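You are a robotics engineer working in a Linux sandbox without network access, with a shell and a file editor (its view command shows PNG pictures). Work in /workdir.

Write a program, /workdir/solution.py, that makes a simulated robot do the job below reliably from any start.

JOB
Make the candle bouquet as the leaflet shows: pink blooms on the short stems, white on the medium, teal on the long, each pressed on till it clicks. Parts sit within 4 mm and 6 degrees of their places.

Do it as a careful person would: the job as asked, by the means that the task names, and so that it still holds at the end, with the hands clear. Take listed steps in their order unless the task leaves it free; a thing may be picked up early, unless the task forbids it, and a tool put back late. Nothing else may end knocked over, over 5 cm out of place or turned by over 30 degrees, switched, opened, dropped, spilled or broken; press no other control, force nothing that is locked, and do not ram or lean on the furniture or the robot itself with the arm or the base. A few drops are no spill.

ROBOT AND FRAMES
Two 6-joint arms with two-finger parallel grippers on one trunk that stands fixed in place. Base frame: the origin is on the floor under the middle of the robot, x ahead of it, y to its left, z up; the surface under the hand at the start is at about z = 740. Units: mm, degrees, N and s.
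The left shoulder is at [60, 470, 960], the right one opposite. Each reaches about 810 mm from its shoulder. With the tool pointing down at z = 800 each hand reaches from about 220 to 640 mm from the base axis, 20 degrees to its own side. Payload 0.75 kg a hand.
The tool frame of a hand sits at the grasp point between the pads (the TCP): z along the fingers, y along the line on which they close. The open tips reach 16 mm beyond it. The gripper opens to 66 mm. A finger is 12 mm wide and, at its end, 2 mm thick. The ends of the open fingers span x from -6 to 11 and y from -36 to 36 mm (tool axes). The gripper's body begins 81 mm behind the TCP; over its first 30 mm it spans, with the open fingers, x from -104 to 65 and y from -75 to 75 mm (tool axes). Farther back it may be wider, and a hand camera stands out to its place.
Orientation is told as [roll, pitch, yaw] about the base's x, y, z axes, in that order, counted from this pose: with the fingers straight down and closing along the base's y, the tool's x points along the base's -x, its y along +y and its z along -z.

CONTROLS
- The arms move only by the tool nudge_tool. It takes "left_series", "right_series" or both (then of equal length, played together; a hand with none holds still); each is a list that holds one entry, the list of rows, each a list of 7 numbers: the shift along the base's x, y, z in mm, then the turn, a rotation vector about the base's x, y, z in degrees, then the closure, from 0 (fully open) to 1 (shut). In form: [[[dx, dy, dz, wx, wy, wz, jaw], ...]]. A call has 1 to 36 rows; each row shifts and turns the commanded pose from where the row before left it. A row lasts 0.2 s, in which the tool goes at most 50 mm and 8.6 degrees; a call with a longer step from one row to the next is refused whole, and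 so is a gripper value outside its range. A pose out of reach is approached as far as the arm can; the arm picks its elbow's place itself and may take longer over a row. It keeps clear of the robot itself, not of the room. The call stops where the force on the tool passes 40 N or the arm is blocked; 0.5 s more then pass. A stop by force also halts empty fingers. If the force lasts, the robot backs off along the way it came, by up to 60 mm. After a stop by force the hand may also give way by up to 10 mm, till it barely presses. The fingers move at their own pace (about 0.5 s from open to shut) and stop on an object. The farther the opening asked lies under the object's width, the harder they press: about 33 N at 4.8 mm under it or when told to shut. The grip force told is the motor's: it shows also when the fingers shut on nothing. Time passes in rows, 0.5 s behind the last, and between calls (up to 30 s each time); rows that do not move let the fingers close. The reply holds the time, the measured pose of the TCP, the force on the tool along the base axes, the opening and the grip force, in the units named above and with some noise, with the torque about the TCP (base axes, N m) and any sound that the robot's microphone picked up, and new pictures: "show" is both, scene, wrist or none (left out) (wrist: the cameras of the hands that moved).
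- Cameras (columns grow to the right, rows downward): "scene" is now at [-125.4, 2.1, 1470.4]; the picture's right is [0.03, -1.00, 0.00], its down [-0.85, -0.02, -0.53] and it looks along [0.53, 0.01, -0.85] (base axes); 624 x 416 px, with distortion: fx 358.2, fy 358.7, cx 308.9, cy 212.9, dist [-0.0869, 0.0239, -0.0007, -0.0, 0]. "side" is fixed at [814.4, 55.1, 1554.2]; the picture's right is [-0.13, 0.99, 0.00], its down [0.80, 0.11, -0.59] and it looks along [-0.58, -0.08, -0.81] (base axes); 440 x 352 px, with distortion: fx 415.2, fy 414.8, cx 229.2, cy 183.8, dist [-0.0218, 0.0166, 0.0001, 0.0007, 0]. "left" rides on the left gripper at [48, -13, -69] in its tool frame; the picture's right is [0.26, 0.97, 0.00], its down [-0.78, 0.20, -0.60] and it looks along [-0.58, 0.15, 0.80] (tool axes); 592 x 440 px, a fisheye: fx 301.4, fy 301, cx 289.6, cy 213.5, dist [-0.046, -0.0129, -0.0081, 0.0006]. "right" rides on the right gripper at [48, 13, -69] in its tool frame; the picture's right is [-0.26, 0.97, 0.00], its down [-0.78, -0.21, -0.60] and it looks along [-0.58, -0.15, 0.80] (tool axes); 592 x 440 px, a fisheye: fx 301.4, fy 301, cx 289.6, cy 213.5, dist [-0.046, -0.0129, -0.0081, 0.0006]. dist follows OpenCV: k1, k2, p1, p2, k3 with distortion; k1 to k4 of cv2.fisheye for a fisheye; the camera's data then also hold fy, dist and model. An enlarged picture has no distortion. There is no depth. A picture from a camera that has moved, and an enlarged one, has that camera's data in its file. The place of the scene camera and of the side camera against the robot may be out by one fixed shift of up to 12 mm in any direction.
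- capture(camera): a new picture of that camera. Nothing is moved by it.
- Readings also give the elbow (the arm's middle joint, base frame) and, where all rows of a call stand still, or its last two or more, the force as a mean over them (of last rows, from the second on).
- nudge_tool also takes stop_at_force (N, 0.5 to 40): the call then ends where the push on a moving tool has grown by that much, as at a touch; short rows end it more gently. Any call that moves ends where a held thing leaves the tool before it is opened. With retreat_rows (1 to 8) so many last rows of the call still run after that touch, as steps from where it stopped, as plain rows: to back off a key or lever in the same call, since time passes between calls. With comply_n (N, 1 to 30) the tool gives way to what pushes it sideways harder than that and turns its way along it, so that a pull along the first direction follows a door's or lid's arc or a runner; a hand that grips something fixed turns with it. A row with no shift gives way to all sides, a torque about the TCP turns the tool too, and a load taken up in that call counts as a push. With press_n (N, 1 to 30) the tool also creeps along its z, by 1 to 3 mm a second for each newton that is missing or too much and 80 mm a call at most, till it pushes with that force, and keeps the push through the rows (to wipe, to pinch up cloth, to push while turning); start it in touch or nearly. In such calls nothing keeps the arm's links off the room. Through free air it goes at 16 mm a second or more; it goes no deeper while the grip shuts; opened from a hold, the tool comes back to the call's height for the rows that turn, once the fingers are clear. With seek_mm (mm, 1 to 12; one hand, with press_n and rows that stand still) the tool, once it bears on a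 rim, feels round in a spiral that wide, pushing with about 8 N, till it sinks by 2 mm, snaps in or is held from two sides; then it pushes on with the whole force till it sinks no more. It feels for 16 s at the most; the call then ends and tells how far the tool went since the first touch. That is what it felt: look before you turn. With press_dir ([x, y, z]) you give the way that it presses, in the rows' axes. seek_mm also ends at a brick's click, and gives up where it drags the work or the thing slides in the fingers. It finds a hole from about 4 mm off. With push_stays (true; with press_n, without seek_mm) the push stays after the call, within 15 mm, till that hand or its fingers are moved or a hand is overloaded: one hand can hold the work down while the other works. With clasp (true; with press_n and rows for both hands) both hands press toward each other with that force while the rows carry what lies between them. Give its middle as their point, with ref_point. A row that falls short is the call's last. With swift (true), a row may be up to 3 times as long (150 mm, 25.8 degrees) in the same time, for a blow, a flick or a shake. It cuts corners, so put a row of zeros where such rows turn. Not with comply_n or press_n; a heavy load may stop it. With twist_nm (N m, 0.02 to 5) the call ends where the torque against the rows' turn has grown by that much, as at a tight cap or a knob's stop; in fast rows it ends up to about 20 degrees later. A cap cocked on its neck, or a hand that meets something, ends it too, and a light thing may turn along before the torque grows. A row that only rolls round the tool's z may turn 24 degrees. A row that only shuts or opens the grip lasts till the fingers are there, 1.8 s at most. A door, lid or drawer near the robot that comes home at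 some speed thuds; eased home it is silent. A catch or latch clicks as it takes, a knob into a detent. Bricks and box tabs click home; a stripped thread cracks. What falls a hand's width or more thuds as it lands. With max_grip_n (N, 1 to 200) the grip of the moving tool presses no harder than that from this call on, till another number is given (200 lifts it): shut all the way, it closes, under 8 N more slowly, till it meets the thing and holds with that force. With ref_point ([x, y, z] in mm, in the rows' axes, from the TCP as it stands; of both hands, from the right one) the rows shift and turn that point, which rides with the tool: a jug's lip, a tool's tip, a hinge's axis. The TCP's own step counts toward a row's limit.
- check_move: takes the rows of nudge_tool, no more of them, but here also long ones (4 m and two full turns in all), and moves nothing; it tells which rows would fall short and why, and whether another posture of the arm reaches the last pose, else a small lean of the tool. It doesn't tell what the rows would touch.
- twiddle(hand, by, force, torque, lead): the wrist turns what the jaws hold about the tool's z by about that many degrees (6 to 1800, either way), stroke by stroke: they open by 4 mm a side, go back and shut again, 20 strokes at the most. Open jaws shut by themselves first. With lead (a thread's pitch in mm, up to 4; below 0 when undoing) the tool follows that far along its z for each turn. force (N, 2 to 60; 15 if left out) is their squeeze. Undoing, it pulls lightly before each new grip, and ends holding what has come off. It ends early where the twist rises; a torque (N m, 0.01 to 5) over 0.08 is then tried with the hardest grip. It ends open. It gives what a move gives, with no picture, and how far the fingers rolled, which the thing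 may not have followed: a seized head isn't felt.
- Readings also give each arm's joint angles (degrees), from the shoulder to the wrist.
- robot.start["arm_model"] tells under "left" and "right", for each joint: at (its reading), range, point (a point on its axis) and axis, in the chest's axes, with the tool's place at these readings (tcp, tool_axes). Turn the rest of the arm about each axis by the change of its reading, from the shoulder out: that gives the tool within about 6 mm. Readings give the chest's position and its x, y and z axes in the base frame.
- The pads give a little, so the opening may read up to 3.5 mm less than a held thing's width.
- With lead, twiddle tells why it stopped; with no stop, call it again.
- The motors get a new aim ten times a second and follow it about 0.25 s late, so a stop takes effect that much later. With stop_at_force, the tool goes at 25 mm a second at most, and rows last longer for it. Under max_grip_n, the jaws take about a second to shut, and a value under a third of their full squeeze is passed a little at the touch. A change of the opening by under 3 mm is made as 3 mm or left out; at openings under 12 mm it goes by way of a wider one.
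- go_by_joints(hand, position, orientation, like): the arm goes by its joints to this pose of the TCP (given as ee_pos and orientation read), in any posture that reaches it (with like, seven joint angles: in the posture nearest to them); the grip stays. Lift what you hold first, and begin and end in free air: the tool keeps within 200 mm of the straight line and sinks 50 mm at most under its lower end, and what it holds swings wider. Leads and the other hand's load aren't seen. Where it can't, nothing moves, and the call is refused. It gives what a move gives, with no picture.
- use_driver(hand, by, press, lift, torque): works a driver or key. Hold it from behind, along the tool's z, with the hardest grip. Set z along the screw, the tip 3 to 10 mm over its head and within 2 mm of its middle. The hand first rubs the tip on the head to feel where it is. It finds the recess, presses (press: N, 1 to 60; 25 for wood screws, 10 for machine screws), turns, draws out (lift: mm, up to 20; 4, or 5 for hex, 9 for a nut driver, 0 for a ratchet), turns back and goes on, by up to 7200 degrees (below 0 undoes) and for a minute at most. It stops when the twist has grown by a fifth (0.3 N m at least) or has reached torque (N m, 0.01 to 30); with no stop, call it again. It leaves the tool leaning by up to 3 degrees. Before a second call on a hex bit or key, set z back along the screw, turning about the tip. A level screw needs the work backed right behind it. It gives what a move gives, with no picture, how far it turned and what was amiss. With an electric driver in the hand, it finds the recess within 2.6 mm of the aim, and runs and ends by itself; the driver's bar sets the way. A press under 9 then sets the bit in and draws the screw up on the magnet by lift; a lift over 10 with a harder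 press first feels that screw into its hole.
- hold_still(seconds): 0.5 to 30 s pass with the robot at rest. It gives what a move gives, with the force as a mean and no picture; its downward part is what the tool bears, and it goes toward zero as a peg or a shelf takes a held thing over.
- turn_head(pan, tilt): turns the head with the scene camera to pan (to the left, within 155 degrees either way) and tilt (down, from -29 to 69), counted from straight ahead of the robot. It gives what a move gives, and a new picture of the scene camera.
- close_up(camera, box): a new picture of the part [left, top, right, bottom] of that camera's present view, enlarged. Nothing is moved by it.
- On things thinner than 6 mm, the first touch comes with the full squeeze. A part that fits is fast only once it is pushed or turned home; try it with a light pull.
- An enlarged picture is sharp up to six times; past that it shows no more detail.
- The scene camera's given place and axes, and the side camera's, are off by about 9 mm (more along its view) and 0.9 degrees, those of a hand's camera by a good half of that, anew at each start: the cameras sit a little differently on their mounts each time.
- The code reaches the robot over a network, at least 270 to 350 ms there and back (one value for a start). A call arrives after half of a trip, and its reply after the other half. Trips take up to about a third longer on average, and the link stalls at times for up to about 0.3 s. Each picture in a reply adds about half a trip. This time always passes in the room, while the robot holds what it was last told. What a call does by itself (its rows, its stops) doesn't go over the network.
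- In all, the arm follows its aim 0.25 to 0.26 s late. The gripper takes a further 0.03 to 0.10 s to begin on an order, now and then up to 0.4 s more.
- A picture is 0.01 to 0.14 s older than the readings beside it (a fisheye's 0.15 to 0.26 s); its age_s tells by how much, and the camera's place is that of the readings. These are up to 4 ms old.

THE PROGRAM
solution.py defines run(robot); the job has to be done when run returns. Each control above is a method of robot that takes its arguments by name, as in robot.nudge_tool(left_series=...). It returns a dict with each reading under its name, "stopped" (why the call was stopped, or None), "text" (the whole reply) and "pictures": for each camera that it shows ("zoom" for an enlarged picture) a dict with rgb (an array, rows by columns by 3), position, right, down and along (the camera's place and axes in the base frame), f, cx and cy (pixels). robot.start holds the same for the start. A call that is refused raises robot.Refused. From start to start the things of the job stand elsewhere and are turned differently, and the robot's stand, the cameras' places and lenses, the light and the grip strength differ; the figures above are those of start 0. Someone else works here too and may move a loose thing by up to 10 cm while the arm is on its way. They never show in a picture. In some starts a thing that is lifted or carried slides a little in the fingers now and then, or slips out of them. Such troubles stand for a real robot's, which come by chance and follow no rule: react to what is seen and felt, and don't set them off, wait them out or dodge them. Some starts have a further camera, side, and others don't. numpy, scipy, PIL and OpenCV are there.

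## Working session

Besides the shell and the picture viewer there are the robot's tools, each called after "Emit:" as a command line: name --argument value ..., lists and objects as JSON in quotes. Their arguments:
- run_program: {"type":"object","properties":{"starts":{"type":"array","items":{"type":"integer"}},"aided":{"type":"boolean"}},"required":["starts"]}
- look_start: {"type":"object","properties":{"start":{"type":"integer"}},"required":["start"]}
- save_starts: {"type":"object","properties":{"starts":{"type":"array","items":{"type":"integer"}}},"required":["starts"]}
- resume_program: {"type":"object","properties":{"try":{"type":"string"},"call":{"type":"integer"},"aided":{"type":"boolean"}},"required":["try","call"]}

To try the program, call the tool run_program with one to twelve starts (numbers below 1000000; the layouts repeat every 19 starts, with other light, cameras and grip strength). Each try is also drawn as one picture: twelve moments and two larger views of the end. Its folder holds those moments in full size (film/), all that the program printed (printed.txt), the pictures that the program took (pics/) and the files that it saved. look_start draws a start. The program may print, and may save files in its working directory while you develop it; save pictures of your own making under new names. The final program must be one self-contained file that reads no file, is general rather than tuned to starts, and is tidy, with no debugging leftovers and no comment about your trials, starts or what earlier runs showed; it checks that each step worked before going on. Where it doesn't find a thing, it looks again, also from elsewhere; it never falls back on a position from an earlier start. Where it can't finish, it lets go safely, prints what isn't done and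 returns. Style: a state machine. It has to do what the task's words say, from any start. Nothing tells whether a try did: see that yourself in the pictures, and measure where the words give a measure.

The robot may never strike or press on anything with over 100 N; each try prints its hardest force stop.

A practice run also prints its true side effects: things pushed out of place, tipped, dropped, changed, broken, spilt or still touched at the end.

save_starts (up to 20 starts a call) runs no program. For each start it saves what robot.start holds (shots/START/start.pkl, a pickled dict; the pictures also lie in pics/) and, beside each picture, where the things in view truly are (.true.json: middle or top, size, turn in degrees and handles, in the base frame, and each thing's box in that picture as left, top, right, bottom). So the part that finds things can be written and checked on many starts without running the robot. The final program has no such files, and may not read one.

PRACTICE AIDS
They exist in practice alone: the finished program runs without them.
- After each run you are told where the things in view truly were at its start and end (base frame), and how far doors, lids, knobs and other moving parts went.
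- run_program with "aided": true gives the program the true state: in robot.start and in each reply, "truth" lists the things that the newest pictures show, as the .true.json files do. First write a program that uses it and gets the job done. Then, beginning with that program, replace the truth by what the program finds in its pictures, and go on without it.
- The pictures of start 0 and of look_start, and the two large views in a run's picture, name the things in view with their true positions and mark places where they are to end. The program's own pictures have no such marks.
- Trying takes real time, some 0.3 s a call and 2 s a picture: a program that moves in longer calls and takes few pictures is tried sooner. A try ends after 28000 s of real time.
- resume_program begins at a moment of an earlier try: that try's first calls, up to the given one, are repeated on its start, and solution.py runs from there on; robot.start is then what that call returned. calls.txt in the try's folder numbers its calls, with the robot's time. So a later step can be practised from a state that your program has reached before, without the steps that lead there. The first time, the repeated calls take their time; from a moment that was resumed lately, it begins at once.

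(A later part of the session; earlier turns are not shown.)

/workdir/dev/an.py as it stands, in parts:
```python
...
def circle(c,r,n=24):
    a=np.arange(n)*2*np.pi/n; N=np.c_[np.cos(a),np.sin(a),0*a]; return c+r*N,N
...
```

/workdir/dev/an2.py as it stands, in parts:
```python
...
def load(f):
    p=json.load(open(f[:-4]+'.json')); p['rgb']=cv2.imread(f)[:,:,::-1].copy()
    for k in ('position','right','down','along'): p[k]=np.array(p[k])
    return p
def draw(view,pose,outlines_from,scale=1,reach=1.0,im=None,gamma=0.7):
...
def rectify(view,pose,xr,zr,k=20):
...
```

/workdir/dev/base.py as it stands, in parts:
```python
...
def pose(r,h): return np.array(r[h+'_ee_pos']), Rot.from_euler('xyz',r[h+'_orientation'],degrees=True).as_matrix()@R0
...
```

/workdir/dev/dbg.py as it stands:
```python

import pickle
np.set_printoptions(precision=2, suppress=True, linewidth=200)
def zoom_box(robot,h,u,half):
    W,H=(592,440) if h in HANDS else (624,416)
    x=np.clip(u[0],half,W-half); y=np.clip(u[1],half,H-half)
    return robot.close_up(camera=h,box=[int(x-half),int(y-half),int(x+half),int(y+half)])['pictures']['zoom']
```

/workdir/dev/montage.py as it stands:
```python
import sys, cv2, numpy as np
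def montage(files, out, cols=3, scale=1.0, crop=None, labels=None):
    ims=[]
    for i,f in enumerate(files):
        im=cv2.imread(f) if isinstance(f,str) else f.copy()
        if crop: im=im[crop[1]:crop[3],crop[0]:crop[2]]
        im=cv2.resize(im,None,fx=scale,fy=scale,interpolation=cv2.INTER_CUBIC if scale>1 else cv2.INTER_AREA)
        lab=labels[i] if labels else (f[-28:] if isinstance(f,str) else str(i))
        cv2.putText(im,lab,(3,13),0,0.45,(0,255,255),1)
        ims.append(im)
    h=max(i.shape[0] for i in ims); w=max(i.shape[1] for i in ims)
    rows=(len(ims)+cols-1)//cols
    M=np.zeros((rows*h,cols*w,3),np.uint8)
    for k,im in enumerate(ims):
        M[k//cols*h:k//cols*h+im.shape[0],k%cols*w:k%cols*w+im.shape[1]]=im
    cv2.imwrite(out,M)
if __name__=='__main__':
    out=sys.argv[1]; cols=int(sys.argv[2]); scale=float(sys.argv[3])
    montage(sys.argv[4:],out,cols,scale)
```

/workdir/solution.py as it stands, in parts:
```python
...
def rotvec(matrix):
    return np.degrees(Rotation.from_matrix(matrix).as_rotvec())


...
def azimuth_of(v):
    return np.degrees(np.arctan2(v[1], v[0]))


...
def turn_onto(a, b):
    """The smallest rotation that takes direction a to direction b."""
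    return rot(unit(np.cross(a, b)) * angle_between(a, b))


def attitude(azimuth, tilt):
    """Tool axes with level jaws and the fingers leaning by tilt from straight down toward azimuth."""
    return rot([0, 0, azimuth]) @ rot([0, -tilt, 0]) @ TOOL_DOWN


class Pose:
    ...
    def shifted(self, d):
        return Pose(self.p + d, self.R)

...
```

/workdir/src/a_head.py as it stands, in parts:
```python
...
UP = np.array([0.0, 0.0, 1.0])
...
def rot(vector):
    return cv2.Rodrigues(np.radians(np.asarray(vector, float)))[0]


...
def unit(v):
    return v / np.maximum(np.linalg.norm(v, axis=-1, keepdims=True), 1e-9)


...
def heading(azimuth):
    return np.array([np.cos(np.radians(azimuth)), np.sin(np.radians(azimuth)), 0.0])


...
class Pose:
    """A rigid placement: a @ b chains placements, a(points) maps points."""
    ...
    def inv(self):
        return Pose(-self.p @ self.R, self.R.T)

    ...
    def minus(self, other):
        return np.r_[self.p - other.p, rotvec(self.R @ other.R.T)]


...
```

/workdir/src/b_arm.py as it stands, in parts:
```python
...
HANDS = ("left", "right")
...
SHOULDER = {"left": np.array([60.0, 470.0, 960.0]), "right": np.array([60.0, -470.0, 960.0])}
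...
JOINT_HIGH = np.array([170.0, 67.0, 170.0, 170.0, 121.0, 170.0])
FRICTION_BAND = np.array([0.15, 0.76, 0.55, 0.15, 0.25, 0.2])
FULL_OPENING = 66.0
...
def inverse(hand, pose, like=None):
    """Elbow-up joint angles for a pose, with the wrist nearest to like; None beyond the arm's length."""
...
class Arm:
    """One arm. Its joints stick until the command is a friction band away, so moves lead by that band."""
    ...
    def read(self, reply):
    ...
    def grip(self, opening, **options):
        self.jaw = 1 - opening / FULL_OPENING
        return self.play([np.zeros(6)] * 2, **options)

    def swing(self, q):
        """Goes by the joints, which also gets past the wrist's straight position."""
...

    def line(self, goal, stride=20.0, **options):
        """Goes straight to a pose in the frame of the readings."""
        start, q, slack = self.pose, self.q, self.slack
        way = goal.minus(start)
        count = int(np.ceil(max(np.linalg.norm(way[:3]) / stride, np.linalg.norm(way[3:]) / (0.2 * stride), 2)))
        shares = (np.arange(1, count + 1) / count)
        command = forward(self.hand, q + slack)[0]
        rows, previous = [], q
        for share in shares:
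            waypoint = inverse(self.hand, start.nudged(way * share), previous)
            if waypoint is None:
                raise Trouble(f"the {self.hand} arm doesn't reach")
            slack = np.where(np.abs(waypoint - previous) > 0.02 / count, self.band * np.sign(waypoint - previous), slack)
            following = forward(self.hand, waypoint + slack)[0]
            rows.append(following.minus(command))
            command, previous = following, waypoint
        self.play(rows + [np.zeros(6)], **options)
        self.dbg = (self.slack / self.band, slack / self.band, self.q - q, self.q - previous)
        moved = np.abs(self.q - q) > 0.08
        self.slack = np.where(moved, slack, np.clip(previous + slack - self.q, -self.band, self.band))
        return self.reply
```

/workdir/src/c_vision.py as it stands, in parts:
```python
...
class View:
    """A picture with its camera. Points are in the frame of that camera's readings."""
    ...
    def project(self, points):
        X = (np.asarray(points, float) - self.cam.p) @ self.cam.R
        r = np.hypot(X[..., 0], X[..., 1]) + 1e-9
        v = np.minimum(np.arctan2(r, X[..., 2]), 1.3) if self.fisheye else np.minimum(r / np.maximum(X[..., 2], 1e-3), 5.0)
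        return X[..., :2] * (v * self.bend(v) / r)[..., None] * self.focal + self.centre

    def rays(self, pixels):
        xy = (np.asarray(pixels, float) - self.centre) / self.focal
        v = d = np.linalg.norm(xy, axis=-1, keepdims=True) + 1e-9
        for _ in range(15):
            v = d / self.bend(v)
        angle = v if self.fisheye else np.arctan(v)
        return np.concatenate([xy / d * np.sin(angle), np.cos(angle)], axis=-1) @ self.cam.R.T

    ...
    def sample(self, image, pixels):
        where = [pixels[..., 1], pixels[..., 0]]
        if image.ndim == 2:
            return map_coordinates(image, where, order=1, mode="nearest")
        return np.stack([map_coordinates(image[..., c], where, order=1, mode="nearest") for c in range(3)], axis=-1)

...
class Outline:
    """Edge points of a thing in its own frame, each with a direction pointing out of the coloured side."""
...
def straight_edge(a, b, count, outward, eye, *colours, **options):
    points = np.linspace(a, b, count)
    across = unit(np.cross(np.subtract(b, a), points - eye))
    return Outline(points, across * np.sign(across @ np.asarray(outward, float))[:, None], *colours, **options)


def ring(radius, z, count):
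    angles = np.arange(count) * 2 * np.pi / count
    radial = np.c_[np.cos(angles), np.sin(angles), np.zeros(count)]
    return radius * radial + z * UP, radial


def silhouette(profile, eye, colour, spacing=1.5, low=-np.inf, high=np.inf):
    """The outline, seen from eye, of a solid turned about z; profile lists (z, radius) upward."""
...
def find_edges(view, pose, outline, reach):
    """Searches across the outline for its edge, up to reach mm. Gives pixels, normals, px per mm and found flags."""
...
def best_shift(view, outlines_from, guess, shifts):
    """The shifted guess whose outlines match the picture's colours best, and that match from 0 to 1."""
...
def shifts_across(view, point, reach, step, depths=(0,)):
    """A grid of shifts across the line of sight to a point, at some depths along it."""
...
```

View /workdir/dev/m.png

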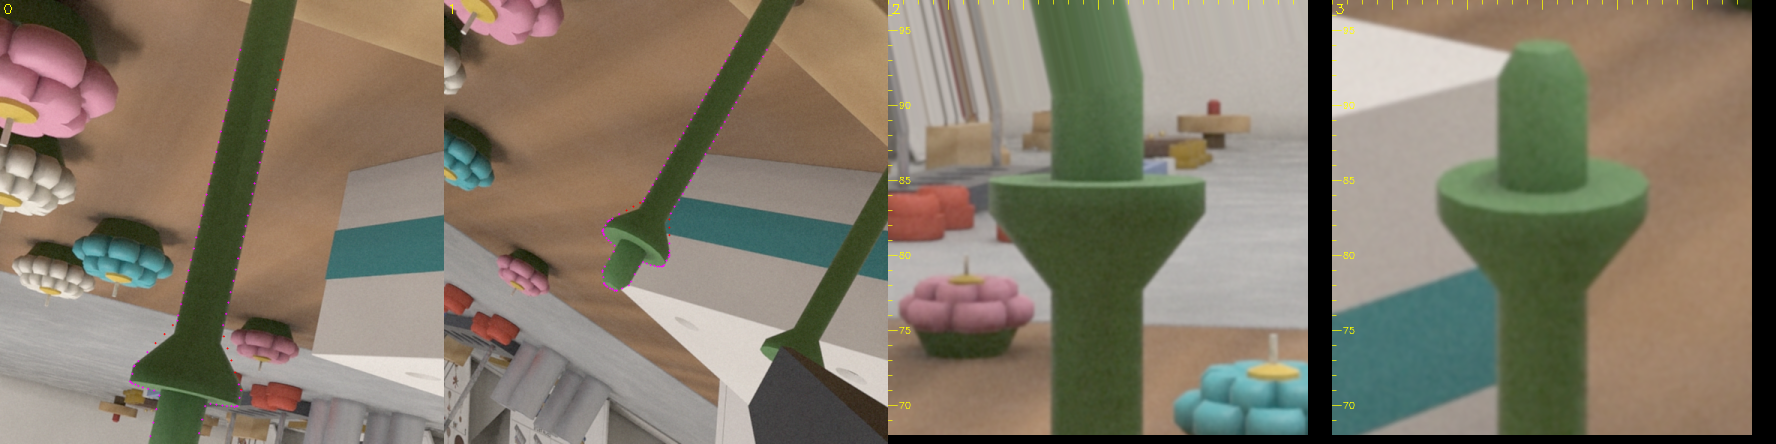

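```bash
cd /workdir; cat > src/d_parts.py <<'E'

# ---------------------------------------------------------------- the parts' shapes

TABLE_Z = 740.0
PLANTER_HALF, PLANTER_HEIGHT, HOLE_PITCH = 60.0, 60.0, 36.0
STRIPE_TOP, STRIPE_BOTTOM, STRIPE_HALF = -21.0, -39.0, 60.0
HOLES = np.array([[0, 0, 0], [1, 1, 0], [-1, 1, 0], [-1, -1, 0], [1, -1, 0]]) * HOLE_PITCH
STEM_LENGTH = {"short": 94.0, "medium": 124.0, "long": 154.0}
PEG_LENGTH = 9.0
BLOOM_RADIUS = 23.0


def finger_outlines(eye, opening=FULL_OPENING):
    """Silhouette edges of the two fingers in the tool frame."""
    outlines = []
    for side in (-1, 1):
        near, far, base, outer, flank = (np.array([x, side * (y + opening / 2), z]) for x, y, z in (
            (4.65, 0, 16), (-4.65, 0, 16), (-15, 0, -32.8), (4.65, 2.2, 16), (12.5, 19.1, -22.8)))
        for a, b, count, outward in ((outer, flank, 16, (1, side, 1)), (near, far, 8, (0, -side, 1)), (far, base, 16, (-1, -side, 0))):
            outlines.append(straight_edge(a + 0.1 * (b - a), b - 0.1 * (b - a), count, outward, eye, "any", "any", step=1))
    return outlines


def stem_profile(length):
    return [(0, 2), (2, 3), (length - 16, 3), (length - 11, 7), (length - 9, 7), (length - 8.99, 3), (length - 2, 3), (length, 2)]


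def stem_outlines(length, low=-np.inf, high=np.inf):
    """The stem's frame has its origin at the foot."""
    return lambda eye: [silhouette(stem_profile(length), eye, "green", low=low, high=high)]


def planter_outlines(free_holes=range(5)):
    """The planter's frame has its origin in the middle of the top."""

    def outlines_from(eye):
        outlines, half = [], PLANTER_HALF
        faces = [heading(90 * k) for k in range(4)]
        facing = [(eye - half * n) @ n / np.linalg.norm(eye - half * n) for n in faces]
        for k, n in enumerate(faces):
            t = np.cross(UP, n)
            a, b = half * n - 0.94 * half * t, half * n + 0.94 * half * t
            if facing[k] < -0.02:
                outlines.append(straight_edge(a, b, 24, n - UP * 1e-3, eye, "white"))
            if facing[k] > 0.12:
                outlines.append(straight_edge(a, b, 16, -UP, eye, "white", "white", step=-1))
                for z, outward in ((STRIPE_TOP, UP), (STRIPE_BOTTOM, -UP)):
                    shift = z * UP + (STRIPE_HALF - half) * n
                    outlines.append(straight_edge(a + shift, b + shift, 20, outward, eye, "teal", "white"))
                for side in (-1, 1):
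                    if facing[(k + side) % 4] < -0.02:
                        corner = half * (n + side * t)
                        outlines.append(straight_edge(corner - 2 * UP, corner + (STRIPE_TOP + 2) * UP, 6, side * t, eye, "white"))
                        outlines.append(straight_edge(corner + (STRIPE_TOP - 2) * UP, corner + (STRIPE_BOTTOM + 2) * UP, 6, side * t, eye, "teal"))
        for hole in HOLES[list(free_holes)]:
            sight = unit(eye - hole)
            if sight[2] > 0.55:
                rim, radial = ring(3.3, -2.0, 14)
                seen = (radial @ sight < 0.1) | (sight[2] > 0.76)
                outlines.append(Outline(hole + rim[seen], radial[seen], "any", "white", step=1))
        return outlines

    return outlines_from

E
python3 - <<'E'
exec(open('dev/an2.py').read())
ims=[]
for n,c,yaw in (('004_start18/pics/026_left',[449,43,800],159),('004_start18/pics/038_right',[449,43,800],159),('005_start18/pics/087_left',[449,43,800],159),('002_start4/pics/009_zoom',[401,23,800],-176)):
    v=View(load(f'runs/{n}.png')); g=Pose(c,rot([0,0,yaw])); of=planter_outlines()
    g,m=best_shift(v,of,g,shifts_across(v,g.p,30,2,(-10,0,10)))
    f=Fit([v],of,g,[15,15,15,4,4,4],[6,4,3,2,1.5,1,1]); print(n,m,f.pose.minus(Pose(c,rot([0,0,yaw]))),f.count,f.share,f.sigma)
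    for o in of(f.pose.inv()(v.cam.p)):
        e,nn,s,ok,sh=find_edges(v,f.pose,o,2); r=((e-v.project(f.pose(o.points)))*nn).sum(1)/s
        if ok.sum()>3: print('  ',o.inside,o.outside,o.points[0].round(0),ok.sum(),'%.2f'%np.median(r[ok]),end=';')
    print()
    ims.append(draw(v,f.pose,of))
v=View(load('runs/005_start18/pics/081_zoom.png'))
def along(v,u,w): 
    r=v.rays(np.array(u,float)); d=46/np.linalg.norm(r[0]-r[1]); return v.cam.p+unit(r.mean(0))*d
P=along(v,[(308,318),(399,333)],46); ims.append(rectify(v,Pose(P-13*UP),(-26,26),(-6,38),11))
v=View(load('runs/005_start18/pics/096_zoom.png'))
P=along(v,[(182,388),(495,318)],46); ims.append(rectify(v,Pose(P-13*UP),(-26,26),(-6,38),11))
montage(ims,'dev/m.png',3,1)
E
```

```text
004_start18/pics/026_left 0.48377920425606563 [ 9.98 -4.63 -5.93  0.37 -0.95 -1.93] 164 0.7592592592592593 [0.11 0.09 0.2  0.29 0.21 0.12]
   white white [ 60. -56.   0.] 16 -0.06;   teal white [ 60. -56. -21.] 13 -0.68;   teal white [ 60. -56. -39.] 12 0.14;   white None [ 60. -60.  -2.] 6 -0.19;   white None [60. 60. -2.] 6 -0.38;   white None [56. 60.  0.] 19 0.02;   white None [-60.  56.   0.] 12 0.08;   white None [-56. -60.   0.] 20 0.05;   any white [ 3.  0. -2.] 14 -0.20;   any white [39. 36. -2.] 14 -0.20;   any white [-35.  39.  -2.] 8 -0.17;   any white [-33. -36.  -2.] 14 -0.01;   any white [ 39. -36.  -2.] 14 -0.10;
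004_start18/pics/038_right 0.3986875772476196 [-7.36 11.28 -5.46 -2.95 -1.98  3.32] 56 0.4827586206896552 [1.35 1.08 0.73 0.27 1.13 1.84]
   white white [56. 60.  0.] 16 -0.02;   teal white [ 56.  60. -21.] 12 -2.14;   teal white [ 56.  60. -39.] 20 -0.02;   teal None [-60.  60. -23.] 4 0.08;   white None [-56. -60.   0.] 14 -0.00;
005_start18/pics/087_left 0.5517196725857886 [ -0.37 -11.9    1.48   0.93  -1.92  -1.31] 103 0.5364583333333334 [0.43 0.94 0.79 0.24 0.3  0.27]
   white white [ 60. -56.   0.] 15 -0.04;   teal white [ 60. -56. -21.] 19 -1.86;   teal white [ 60. -56. -39.] 20 0.10;   white None [60. 60. -2.] 6 -0.60;   white None [56. 60.  0.] 24 0.04;   white white [-56. -60.   0.] 11 -0.02;   teal white [-56. -60. -21.] 11 -1.66;   teal white [-56. -60. -39.] 13 -0.03;   any white [ 38. -33.  -2.] 8 -0.13;
002_start4/pics/009_zoom 0.6383630528169519 [  4.92 -12.74  -7.43  -0.8    0.12   0.9 ] 177 0.7972972972972973 [0.3  0.03 0.39 0.12 0.08 0.05]
   white white [ 60. -56.   0.] 16 0.06;   teal white [ 60. -56. -21.] 20 -1.73;   teal white [ 60. -56. -39.] 20 0.82;   white None [ 60. -60.  -2.] 6 -0.01;   teal None [ 60. -60. -23.] 5 0.38;   white None [60. 60. -2.] 6 -0.04;   teal None [ 60.  60. -23.] 5 0.45;   white None [56. 60.  0.] 24 -0.01;   white None [-60.  56.   0.] 24 -0.05;   white None [-56. -60.   0.] 24 -0.00;   any white [ 3.  0. -2.] 14 0.02;   any white [39. 36. -2.] 14 0.01;   any white [-33.  36.  -2.] 14 -0.03;   any white [-33. -36.  -2.] 14 0.03;   any white [ 39. -36.  -2.] 14 0.01;
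```

View /workdir/dev/m.png

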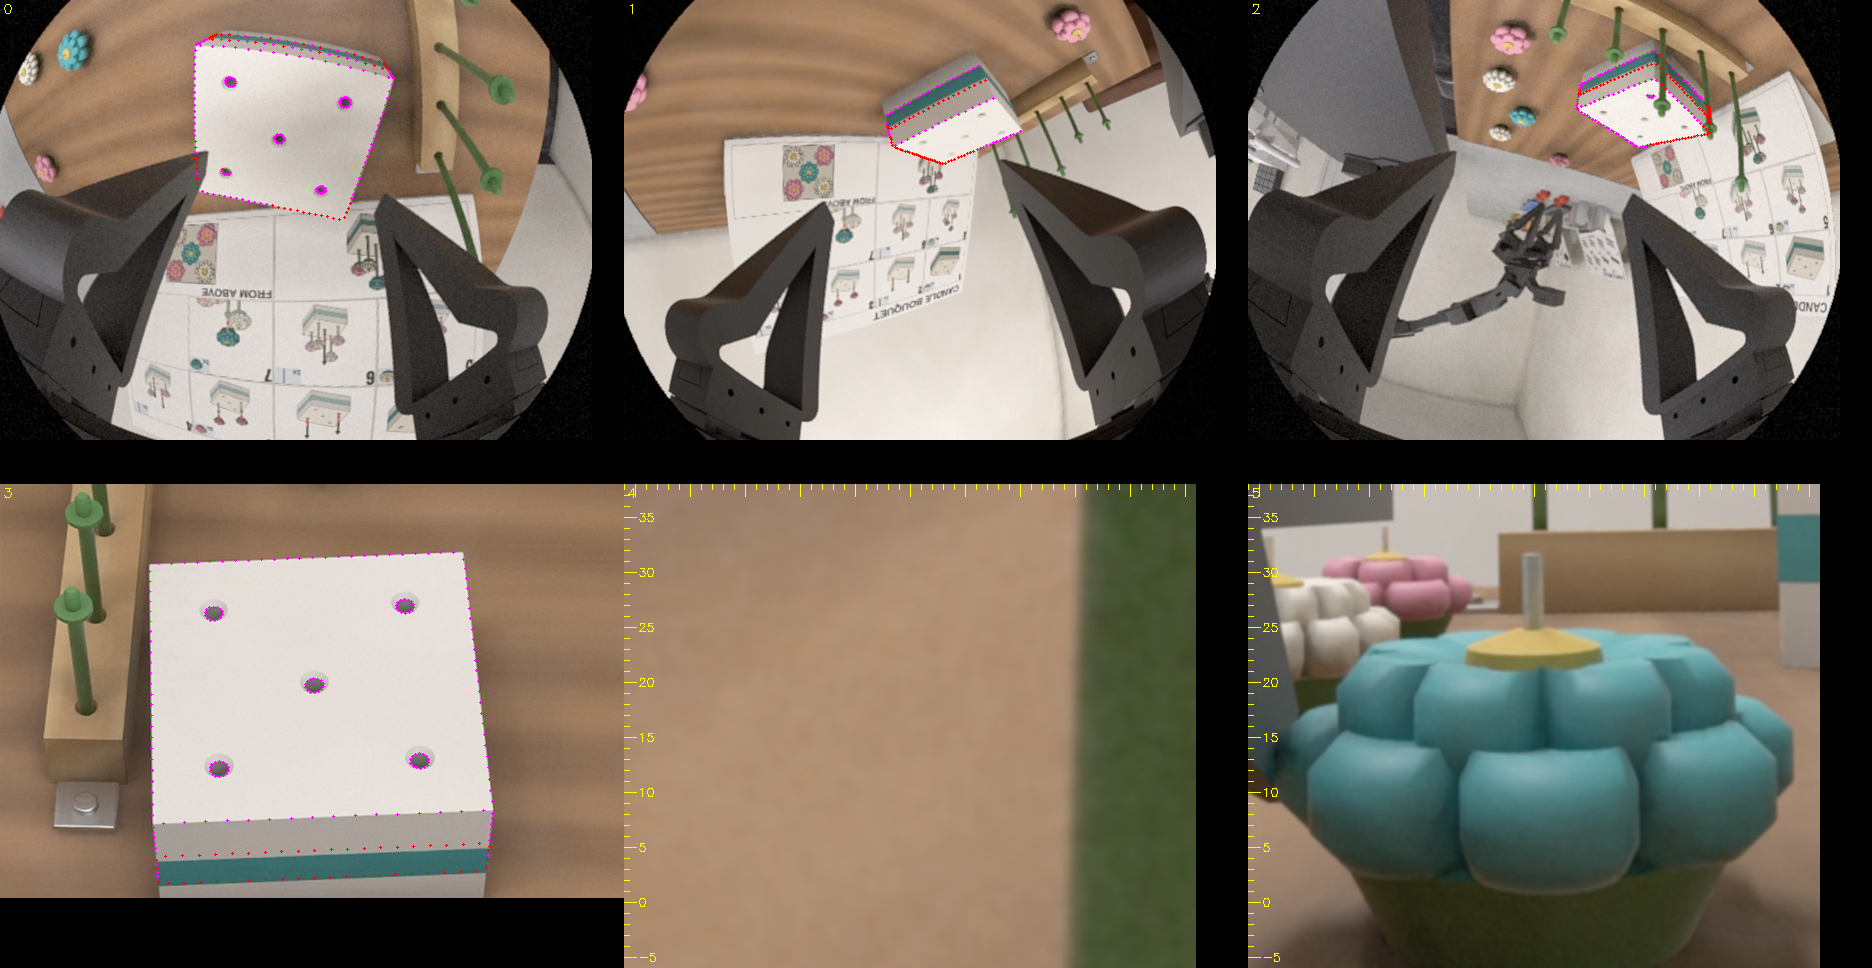

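```bash
cd /workdir; sed -i 's/^STRIPE_TOP, STRIPE_BOTTOM, STRIPE_HALF = .*/STRIPE_TOP, STRIPE_BOTTOM, STRIPE_HALF = -23.5, -39.5, 60.4/; s/count, outward, eye, "any", "any", step=1))/count, outward, eye, "dark"))/' src/d_parts.py
cat > src/e_hand.py <<'E'

# ---------------------------------------------------------------- cameras


def enlarge(robot, camera, view, points, mount=None, margin=8.0):
    """A close-up of the part of a camera's view that holds these points."""
    pixels = np.clip(view.project(points), 0, view.size - 1)
    half = min(max(np.ptp(pixels, axis=0).max() / 2 + margin, view.size[0] / 12), view.size.min() / 2)
    middle = np.clip((pixels.min(axis=0) + pixels.max(axis=0)) / 2, half, view.size - half)
    box = np.round(np.r_[middle - half, middle + half]).astype(int)
    return View(robot.close_up(camera=camera, box=box.tolist())["pictures"]["zoom"], mount)


def fit_mount(view, tool):
    """How a hand camera sits against its stated place, from the open fingers that it shows; None if unclear."""
    start, _ = best_shift(view, finger_outlines, tool, shifts_across(view, tool.p, 12, 1.5, (-15, -10, -5, 0, 5, 10, 15)))
    fit = Fit([view], finger_outlines, start, [6, 6, 6, 0.6, 0.6, 0.6], [3, 2, 1.2, 0.8, 0.8])
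    return view.cam.inv() @ tool @ fit.pose.inv() @ view.cam if fit.share > 0.6 else None


class Hand(Arm):
    """An arm with its camera."""

    mount = None

    def look(self):
        self.view = View(self.robot.capture(camera=self.hand)["pictures"][self.hand], self.mount)
        return self.view

    def zoom(self, points, margin=8.0):
        return enlarge(self.robot, self.hand, self.view, points, self.mount, margin)

E
python3 - <<'E'
import re
s=open('src/b_arm.py').read()
s=s.replace('''        self.dbg = (self.slack / self.band, slack / self.band, self.q - q, self.q - previous)
        moved = np.abs(self.q - q) > 0.08
        self.slack = np.where(moved, slack, np.clip(previous + slack - self.q, -self.band, self.band))
''','''        lead = previous + slack - self.q
        moved = np.abs(self.q - q) > 0.12
        surprise = np.clip(lead - slack, -0.4, 0.4) * moved
        self.band = np.clip(self.band + 0.15 * surprise * np.sign(slack) * (slack * self.slack < -0.5 * self.band**2),
                            0.4 * FRICTION_BAND, 2.5 * FRICTION_BAND)
        self.slack = np.where(moved, slack + 0.4 * surprise, np.clip(lead, -1.3 * self.band, 1.3 * self.band))
''').replace('[0.15, 0.76, 0.55, 0.15, 0.25, 0.2]','[0.16, 0.68, 0.43, 0.15, 0.2, 0.18]')
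s=s.replace('''    def line(self''','''    def settle(self, goal, within=0.6, tries=5, **options):
        for _ in range(tries):
            self.line(goal, **options)
            miss = goal.minus(self.pose)
            if np.linalg.norm(miss[:3] * [1, 1, 0.4]) < within and np.linalg.norm(miss[3:]) < 1.0:
                break

    def line(self''')
open('src/b_arm.py','w').write(s)
E
python3 - <<'E'
exec(open('dev/an2.py').read())
class R: pass
for st in range(19):
    r=R(); r.start=pickle.load(open(f'shots/{st}/start.pkl','rb'))
    for h in HANDS:
        a=Arm(r,h); v=View(r.start['pictures'][h])
        start,m=best_shift(v, finger_outlines, a.pose, shifts_across(v, a.pose.p, 12, 1.5, (-15,-10,-5,0,5,10,15)))
        f=Fit([v], finger_outlines, start, [6, 6, 6, 0.6, 0.6, 0.6], [3, 2, 1.2, 0.8, 0.8])
        print('%.2f %.2f'%(m,f.share),(a.pose.inv()@f.pose).minus(Pose()).round(1),end='   ')
    print(f.sigma if st==0 else '')
E
cat > dev/e4.py <<'E'
def truth(r,name): return [(t['centre'],t['tilt']) for t in r.get('truth',[]) if t['name'].startswith(name)]
def say(a,tag): print(tag,'p',a.pose.p,'F',a.force,'w',a.width,a.reply['stopped'],{k:v for k,v in a.reply.items() if not re.match('left_|right_|chest|head|time|text|pict|truth|stopped|.*joints allow',k)})
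import re
def run(robot):
    L,R=Hand(robot,'left'),Hand(robot,'right')
    S=np.array([310,160,745.]); A=attitude(-90,35); B=Pose([449,43,800],rot([0,0,159]))
    R.swing(inverse('right',Pose([330,-200,980],attitude(45,0))))
    L.swing(inverse('left',Pose(S+[0,50,170],A)))
    for a in (L,R): a.mount=fit_mount(a.look(),a.pose); print(a.mount.minus(Pose()))
    L.line(Pose(S+[0,25,85],A)); v=L.look(); of=stem_outlines(94,low=38)
    g,m=best_shift(v,of,Pose(S),shifts_across(v,S+70*UP,20,1.5,(-12,0,12)))
    z=L.zoom(g([[0,0,40],[0,0,94]]),20)
    f=Fit([v,z],of,g,[10,10,10,3,3,.01],[4,3,2,1,.6,.6]); print(f.pose.p,f.pose.R[:,2],f.share,f.sigma)
    S=f.pose; A=S.R@A
    L.grip(30); L.settle(Pose(S([0,0,60]),A)); say(L,'at stem')
    L.grip(0,show='wrist'); say(L,'grip'); 
    L.line(L.pose.shifted(S.R[:,2]*60)); say(L,'lift')
    L.line(L.pose.shifted(UP*70),show='wrist'); say(L,'lift'); print(truth(L.reply,'short'))
    v=L.look(); held=Pose([0,0,0],L.pose.R@A.T@S.R); held=held.shifted(L.pose.p-held.R[:,2]*60)
    z=L.zoom(held([[0,0,0],[0,0,60]]),15); of=stem_outlines(94)
    f=Fit([v,z],of,held,[3,3,3,3,3,.01],[3,2,1,.6,.6]); print('held',f.pose.minus(held),f.share,f.sigma)
    held=L.pose.inv()@f.pose
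    L.zoom(f.pose([[0,0,0]]))
    # show the hand to the other camera
    L.swing(inverse('left',Pose([400,60,1000],attitude(-45,0))))
    R.read(L.reply); R.swing(inverse('right',Pose([300,-60,1060],attitude(45,50)))); R.look(); R.zoom(L.pose([[0,0,30],[0,0,-200]]),20); print(L.pose.p,L.pose.R,R.mount.p,rotvec(R.mount.R))
    pickle.dump(dict(L=(L.pose.p,L.pose.R),mount=(R.mount.p,R.mount.R)),open('log.pkl','wb'))
    R.swing(inverse('right',Pose([330,-200,980],attitude(45,0))))
    H=B(HOLES[1]); az=azimuth_of(H-SHOULDER['left']); A=attitude(az,35)
    L.swing(inverse('left',Pose(H+UP*150-heading(az)*40,A))); L.line(Pose(H+UP*95-heading(az)*40,A)); v=L.look(); of=planter_outlines()
    g,m=best_shift(v,of,B,shifts_across(v,B.p,30,2,(-10,0,10)))
    f=Fit([v],of,g,[15,15,15,4,4,4],[6,4,3,2,1.5,1,1]); print('block',f.pose.minus(B),f.count,f.share,f.sigma); B=f.pose
    def goal(h):
        Rt=turn_onto((A@held.R)[:,2],B.R[:,2])@A
        return Pose(B(HOLES[1]+UP*h)-Rt@held.p,Rt)
    L.settle(goal(8)); v=L.look()
    f=Fit([v],of,B,[3,3,3,1,1,1],[3,2,1.5,1,1]); print('block',f.pose.minus(B),f.count,f.share,f.sigma); B=f.pose
    L.settle(goal(4)); say(L,'hover'); print(L.pose.minus(goal(4))); L.look(); L.zoom(B(HOLES[1:2]),20)
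    for h in (0,-4,-8,-14,-20,-25,-30,-35):
        L.line(goal(h),stride=5,show='wrist' if h in(-8,-35) else 'none'); say(L,f'h{h}'); print(L.pose.minus(goal(h)),truth(L.reply,'short'))
        if L.pose.minus(goal(h))[2]>6: break
    L.grip(30,show='both'); say(L,'open'); print(truth(L.reply,'short'))
    L.line(L.pose.shifted(-50*L.pose.R[:,2]),show='both'); print(truth(L.reply,'short'),truth(L.reply,'planter'))
E
cat src/*.py dev/dbg.py dev/e4.py > solution.py
```

```text
0.64 0.59 [ 6.2  0.6  9.  -0.   0.1  0.1]   0.79 0.81 [-0.1  3.5 -0.8 -0.5  0.5  0.2]   [0.08 0.14 0.18 0.28 0.25 0.21]
0.57 0.65 [ 2.7 -1.4 -5.8  0.4  0.6 -0.5]   0.77 0.82 [-0.6 -0.6 -0.7 -0.4  0.4  0.4]   
0.65 0.60 [ 8.4 -1.7  4.8 -0.   0.5  0.3]   0.88 0.89 [ 7.8 -1.2 -3.6  0.6  0.1  0.4]   
0.56 0.55 [ 5.9 -2.4  1.8  0.2  0.2 -0.4]   0.83 0.88 [ 9.7  4.8 -3.6  0.1  0.   0.6]   
0.54 0.57 [ 2.8  2.8 -7.4 -0.4 -0.5 -0.2]   0.70 0.74 [ 1.3 -4.5 -5.1  0.1  0.1  1. ]   
0.76 0.80 [ 2.7 -1.  -1.1 -0.3  0.5 -0.4]   0.77 0.90 [10.1  0.5  0.4  0.5  0.4  0.4]   
0.68 0.68 [-3.1 -2.   3.7  0.5 -0.2  0.1]   0.81 0.85 [ 1.6 -0.4  1.5  0.1 -0.1  0.3]   
0.76 0.69 [-0.9 -2.9  4.6  0.4 -0.2 -0.3]   0.75 0.82 [ 6.6 -0.1  2.   0.6  0.5 -0.1]   
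0.66 0.59 [ 4.8  2.3 10.6  0.2  0.2 -0.3]   0.80 0.84 [-0.1  2.5 10.1 -0.5  0.5  0. ]   
0.84 0.76 [-0.5 -6.1 -4.   0.4  0.1  0.2]   0.79 0.84 [ 9.6 -0.4  2.3  0.7  0.   0.3]   
0.84 0.78 [ 6.5 -4.4 -6.9 -0.1  0.1  0.1]   0.88 0.84 [ 2.  -0.  -0.8  0.1 -0.1 -0.1]   
0.72 0.74 [ 0.5  2.   4.5 -0.  -0.2 -0.1]   0.91 0.75 [10.1 -3.7 -2.7  0.4  0.   0.1]   
0.63 0.61 [ 3.8 -5.  -3.8  0.1  0.2  0.2]   0.92 0.82 [ 3.  -1.  -7.7 -0.1 -0.1  0.6]   
0.63 0.61 [ 0.3  1.7  2.4  0.1  0.1 -0.1]   0.70 0.76 [ 11.4   2.2 -11.8   0.6   0.5   0.6]   
0.67 0.57 [ 0.1 -2.8  3.9  0.3  0.3  0. ]   0.85 0.88 [12.3  5.9 -1.   0.1  0.3 -0.4]   
0.56 0.60 [ 5.  -3.3  1.7  0.2  0.1 -0.2]   0.67 0.71 [ 7.5 -1.9 -8.1  0.3  0.1  0.3]   
0.69 0.65 [-2.7 -4.3 11.   0.2 -0.1  0.4]   0.88 0.74 [-2.3  0.6 -0.2  0.1  0.1 -0.5]   
0.71 0.65 [ 3.9  0.6 -3.  -0.3  0.4  0.1]   0.98 0.85 [ 2.8  6.5 -7.7 -0.3 -0.1 -0.2]   
0.62 0.60 [-5.2  3.1  8.   0.  -0.2  0.2]   0.84 0.82 [-7.6 -3.1  4.8 -0.   0.1 -0.3]   
```

Emit:
run_program --starts '[18]' --aided true

```text
start 18: the program ran to its end; ended at 58 s after 44 calls; force stops 0; side effects: none; picture: runs/006_start18/film.png
truly, at the start (base frame, mm): planter block middle [449.0, 43.0, 770.0], turned 159.0 degrees; short stem middle [310.0, 160.0, 792.0], turned -90.0 degrees; short stem middle [355.0, 160.0, 792.0], turned -90.0 degrees; medium stem middle [399.0, 160.0, 807.0], turned -90.0 degrees; medium stem middle [445.0, 161.0, 807.0], turned -90.0 degrees; long stem middle [492.0, 159.0, 822.0], turned -90.0 degrees; pink bloom candle middle [271.0, 49.0, 753.0], turned 70.0 degrees; pink bloom candle middle [439.0, -317.0, 753.0], turned 119.0 degrees; white bloom candle middle [268.0, -51.0, 753.0], turned -11.0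 degrees; white bloom candle middle [292.0, -250.0, 753.0], turned 85.0 degrees; teal bloom candle middle [321.0, -149.0, 753.0], turned 96.0 degrees; bouquet leaflet middle [655.0, 5.0, 873.0], turned -89.0 degrees
truly, at the end (base frame, mm): planter block middle [449.0, 43.0, 770.0], turned 159.0 degrees; short stem middle [402.0, 22.0, 807.0], turned -58.0 degrees; short stem middle [355.0, 160.0, 792.0], turned -90.0 degrees; medium stem middle [399.0, 160.0, 807.0], turned -90.0 degrees; medium stem middle [445.0, 161.0, 807.0], turned -90.0 degrees; long stem middle [492.0, 159.0, 822.0], turned -90.0 degrees; pink bloom candle middle [271.0, 49.0, 753.0], turned 70.0 degrees; pink bloom candle middle [439.0, -317.0, 753.0], turned 119.0 degrees; white bloom candle middle [268.0, -51.0, 753.0], turned -11.0 degrees; white bloom candle middle [292.0, -250.0, 753.0], turned 85.0 degrees; teal bloom candle middle [321.0, -149.0, 753.0], turned 96.0 degrees; bouquet leaflet middle [655.0, 5.0, 873.0], turned -89.0 degrees
[-1.91  0.91 -9.52  0.22 -0.12 -0.32]
[ 1.66 -3.9  -8.6  -0.03 -0.26  0.26]
[308.85 154.73 745.58] [-0.02  0.01  1.  ] 0.9047619047619048 [0.15 1.02 0.1  0.68 0.11 0.01]
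at stem p [307.2 155.8 805.3] F [ 0.8 -0.2 -3.6] w 29.9 None {}
grip p [308.2 154.9 805.7] F [ 0.82  0.15 -0.98] w 5.5 None {}
lift p [305.2 156.1 864. ] F [-1.  -1.2 -4.4] w 5.5 None {}
lift p [305.8 155.8 934.4] F [ 0.5 -0.7 -5. ] w 5.5 None {}
[([307.0, 161.0, 921.0], 0), ([355.0, 160.0, 792.0], 0)]
held [0.26 0.51 0.51 2.63 0.4  0.  ] 0.803088803088803 [0.05 0.19 0.09 0.59 0.13 0.01]
[398.7  60.6 991.8] [[-0.7   0.71 -0.01]
 [ 0.71  0.7   0.01]
 [ 0.01  0.   -1.  ]] [ 1.66 -3.9  -8.6 ] [-0.03 -0.26  0.26]
block [ 1.2  -7.41  4.19  0.42 -1.17 -2.01] 137 0.7828571428571428 [0.15 0.11 0.24 0.23 0.24 0.18]
block [ 0.52  0.58  0.57  0.19 -0.06  0.04] 79 0.6422764227642277 [0.11 0.12 0.16 0.21 0.22 0.17]
hover p [400.7  17.5 866.5] F [-2.8  4.   1.1] w 5.5 None {}
[ 0.43 -0.29 -0.45 -0.16 -0.12 -0.15]
h0 p [399.6  18.5 862.2] F [ 0.3 -1.4  3. ] w 5.5 None {}
[-0.76  0.67 -0.75 -0.01  0.18 -0.17] [([399.0, 24.0, 847.0], 1), ([355.0, 160.0, 792.0], 0)]
h-4 p [401.4  17.4 860.2] F [-3.1  4.2  2. ] w 5.5 None {}
[ 0.96 -0.47  1.25 -0.14  0.19  0.37] [([401.0, 23.0, 845.0], 1), ([355.0, 160.0, 792.0], 0)]
h-8 p [401.3  16.9 857.3] F [ 1.6 -1.4  3.4] w 5.5 None {}
[ 0.77 -1.01  2.35 -0.28 -0.3  -0.19] [([401.0, 23.0, 842.0], 2), ([355.0, 160.0, 792.0], 0)]
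h-14 p [400.2  18.7 848. ] F [ 1.1 -1.8  2.8] w 5.5 None {}
[-0.46  0.73 -0.95  0.05 -0.07  0.01] [([401.0, 24.0, 833.0], 3), ([355.0, 160.0, 792.0], 0)]
h-20 p [400.1  18.9 841.9] F [-2.9  2.5  3.4] w 5.5 None {}
[-0.69  0.87 -1.05  0.29  0.11  0.01] [([401.0, 24.0, 827.0], 4), ([355.0, 160.0, 792.0], 0)]
h-25 p [400.4  18.1 840.6] F [-0.8  0.2  6.2] w 5.5 None {}
[-0.5   0.02  2.64 -0.11 -0.18  0.41] [([401.0, 23.0, 825.0], 3), ([355.0, 160.0, 792.0], 0)]
h-30 p [401.1  17.6 835. ] F [-3.1  2.3  6.3] w 5.5 None {}
[ 0.09 -0.53  2.04  0.   -0.   -0.35] [([401.0, 23.0, 820.0], 2), ([355.0, 160.0, 792.0], 0)]
h-35 p [401.4  17.5 829.9] F [ 1.6 -1.3  5.3] w 5.3 None {}
[ 0.28 -0.69  1.94 -0.58 -0.23  0.03] [([401.0, 23.0, 814.0], 2), ([355.0, 160.0, 792.0], 0)]
open p [400.5  19.7 824.4] F [ 0.12 -0.47  2.12] w 30.4 None {}
[([402.0, 22.0, 807.0], 0), ([355.0, 160.0, 792.0], 0)]
[([402.0, 22.0, 807.0], 0), ([355.0, 160.0, 792.0], 0)] [([449.0, 43.0, 770.0], 0)]
```

```bash
cd /workdir; ls src dev
ls runs/006_start18/pics/*.png | grep -v 000_ | xargs -n1 basename | tr '\n' ' '; python3 dev/montage.py dev/m.png 5 0.6 $(ls runs/006_start18/pics/*.png | grep -v -e 000_ | sed -n '5,19p')
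```

```text
dev:
a2.py
a3.py
an.py
an2.py
base.py
dbg.py
e1.py
e2.py
e3.py
e4.py
m.png
montage.py

src:
a_head.py
b_arm.py
c_vision.py
d_parts.py
e_hand.py
003_left.png 004_right.png 007_left.png 008_zoom.png 013_left.png 015_left.png 017_left.png 018_zoom.png 019_zoom.png 023_right.png 024_zoom.png 029_left.png 036_left.png 040_left.png 041_zoom.png 045_left.png 051_left.png 052_left.png 052_scene.png 053_left.png 053_scene.png 
```

View /workdir/dev/m.png

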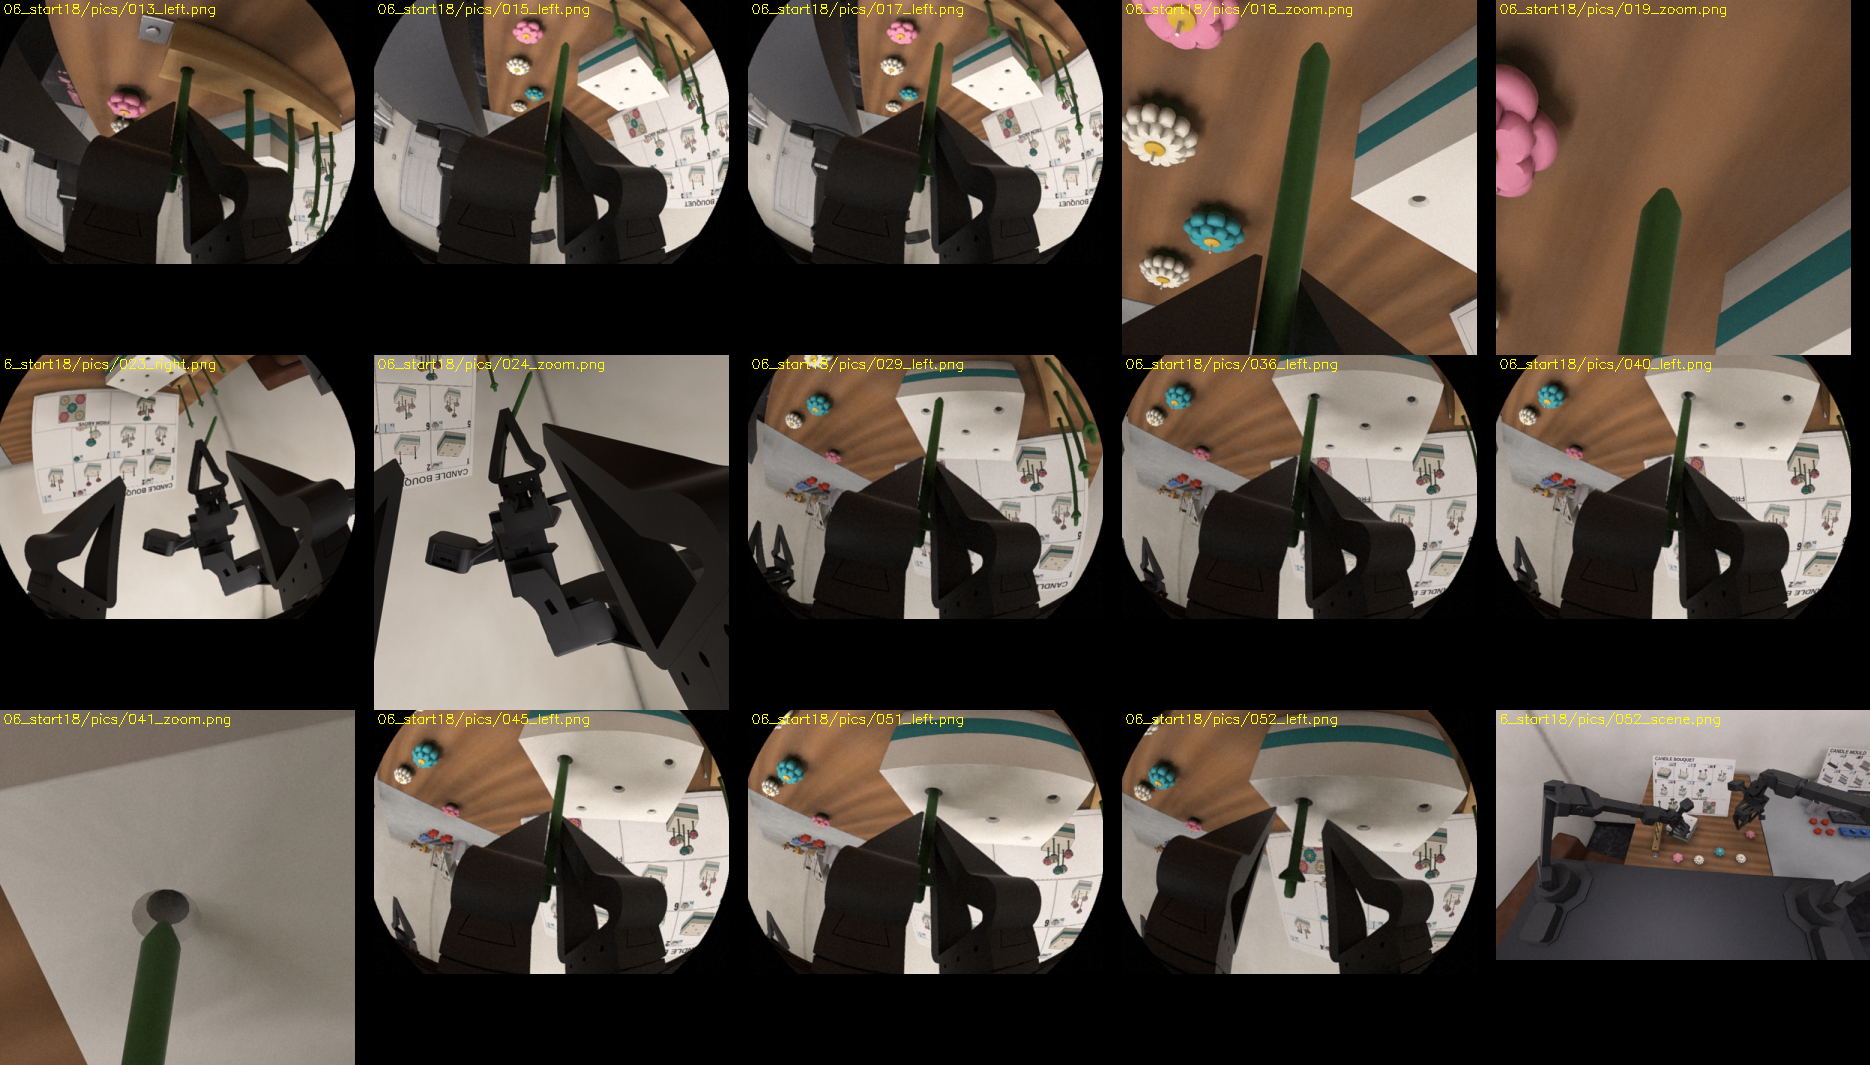

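```bash
cd /workdir; python3 - <<'E'
exec(open('dev/an2.py').read())
r='runs/006_start18/'
V=[View(load(r+f'pics/{n}.png')) for n in ('017_left','018_zoom','019_zoom')]
A=attitude(-90,35); g=Pose([305.8,155.8,934.4-60]); of=stem_outlines(94,low=8)
g,m=best_shift(V[0],of,g,shifts_across(V[0],g.p+40*UP,12,1,(-12,-8,-4,0,4,8,12)))
f=Fit(V,of,g,[6,6,6,3,3,.01],[3,2,1,.6,.6]); print(f.pose.p,f.pose.R[:,2],f.share,f.sigma)
for foot in ([(0,1.2),(5,3)],[(0,1.5),(4,3)],[(0,1.0),(4,3)],[(0,1.2),(4,3)],[(0,1.5),(5,3)],[(0,1.0),(5,3)],[(0,1.5),(3,3)]):
    of2=lambda eye:[silhouette(foot+stem_profile(94)[2:],eye,'green',spacing=.7)]
    f2=Fit(V,of2,f.pose,[6,6,6,3,3,.01],[3,2,1,.6,.6]); 
    o=of2(f2.pose.inv()(V[2].cam.p))[0]; e,n,s,ok,sh=find_edges(V[2],f2.pose,o,1); k=ok&(o.points[:,2]<7)
    res=(((e-V[2].project(f2.pose(o.points)))*n).sum(1)/s)[k]
    print(foot,f2.pose.p,f2.pose.R[:,2],f2.count,np.abs(res).mean().round(3))
d=pickle.load(open(r+'log.pkl','rb')); T=Pose(*d['L']); v=View(load(r+'pics/024_zoom.png'),Pose(*d['mount']))
# align tool pose on the finger tip seen in the picture
tip=T([0,0,16]); ray=v.rays(np.array([222.,88])); T=T.shifted(v.cam.p+ray*((tip-v.cam.p)@ray)-tip)
k=2.2; X,Z=np.meshgrid(np.arange(-130,110,1/k),np.arange(-260,40,1/k))
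im=v.sample(v.rgb,v.project(T(np.stack([X,0*X,Z],-1)))); im=np.ascontiguousarray((255*(im/255)**.5).astype(np.uint8)[:,:,::-1])
for x in range(-120,110,20):
    for z in range(-260,40,20):
        cv2.circle(im,(int((x+130)*k),int((z+260)*k)),1,(0,255,255),-1)
        if x==-120: cv2.putText(im,str(z),(0,int((z+260)*k)),0,.35,(0,255,0))
    cv2.putText(im,str(x),(int((x+130)*k)-10,650),0,.35,(0,255,0))
print(T.inv()(v.cam.p))
montage([rectify(V[2],f.pose,(-10,10),(-6,20)),im],'dev/m.png',2,1)
E
```

```text
[311.71 145.58 871.14] [-0.03 -0.01  1.  ] 0.8057851239669421 [0.14 0.71 0.1  0.88 0.19 0.01]
[(0, 1.2), (5, 3)] [311.04 148.9  871.35] [-0.01 -0.09  1.  ] 496 0.17
[(0, 1.5), (4, 3)] [311.12 148.53 871.32] [-0.01 -0.08  1.  ] 502 0.126
[(0, 1.0), (4, 3)] [311.05 149.04 871.27] [-0.01 -0.1   1.  ] 510 0.085
[(0, 1.2), (4, 3)] [311.09 148.83 871.29] [-0.01 -0.09  1.  ] 511 0.078
[(0, 1.5), (5, 3)] [311.08 148.57 871.35] [-0.01 -0.08  1.  ] 498 0.163
[(0, 1.0), (5, 3)] [310.98 149.13 871.36] [-0.01 -0.09  1.  ] 492 0.178
[(0, 1.5), (3, 3)] [311.2  148.27 871.33] [-0.02 -0.08  1.  ] 510 0.108
[  -9.65 -247.17  -63.31]
```

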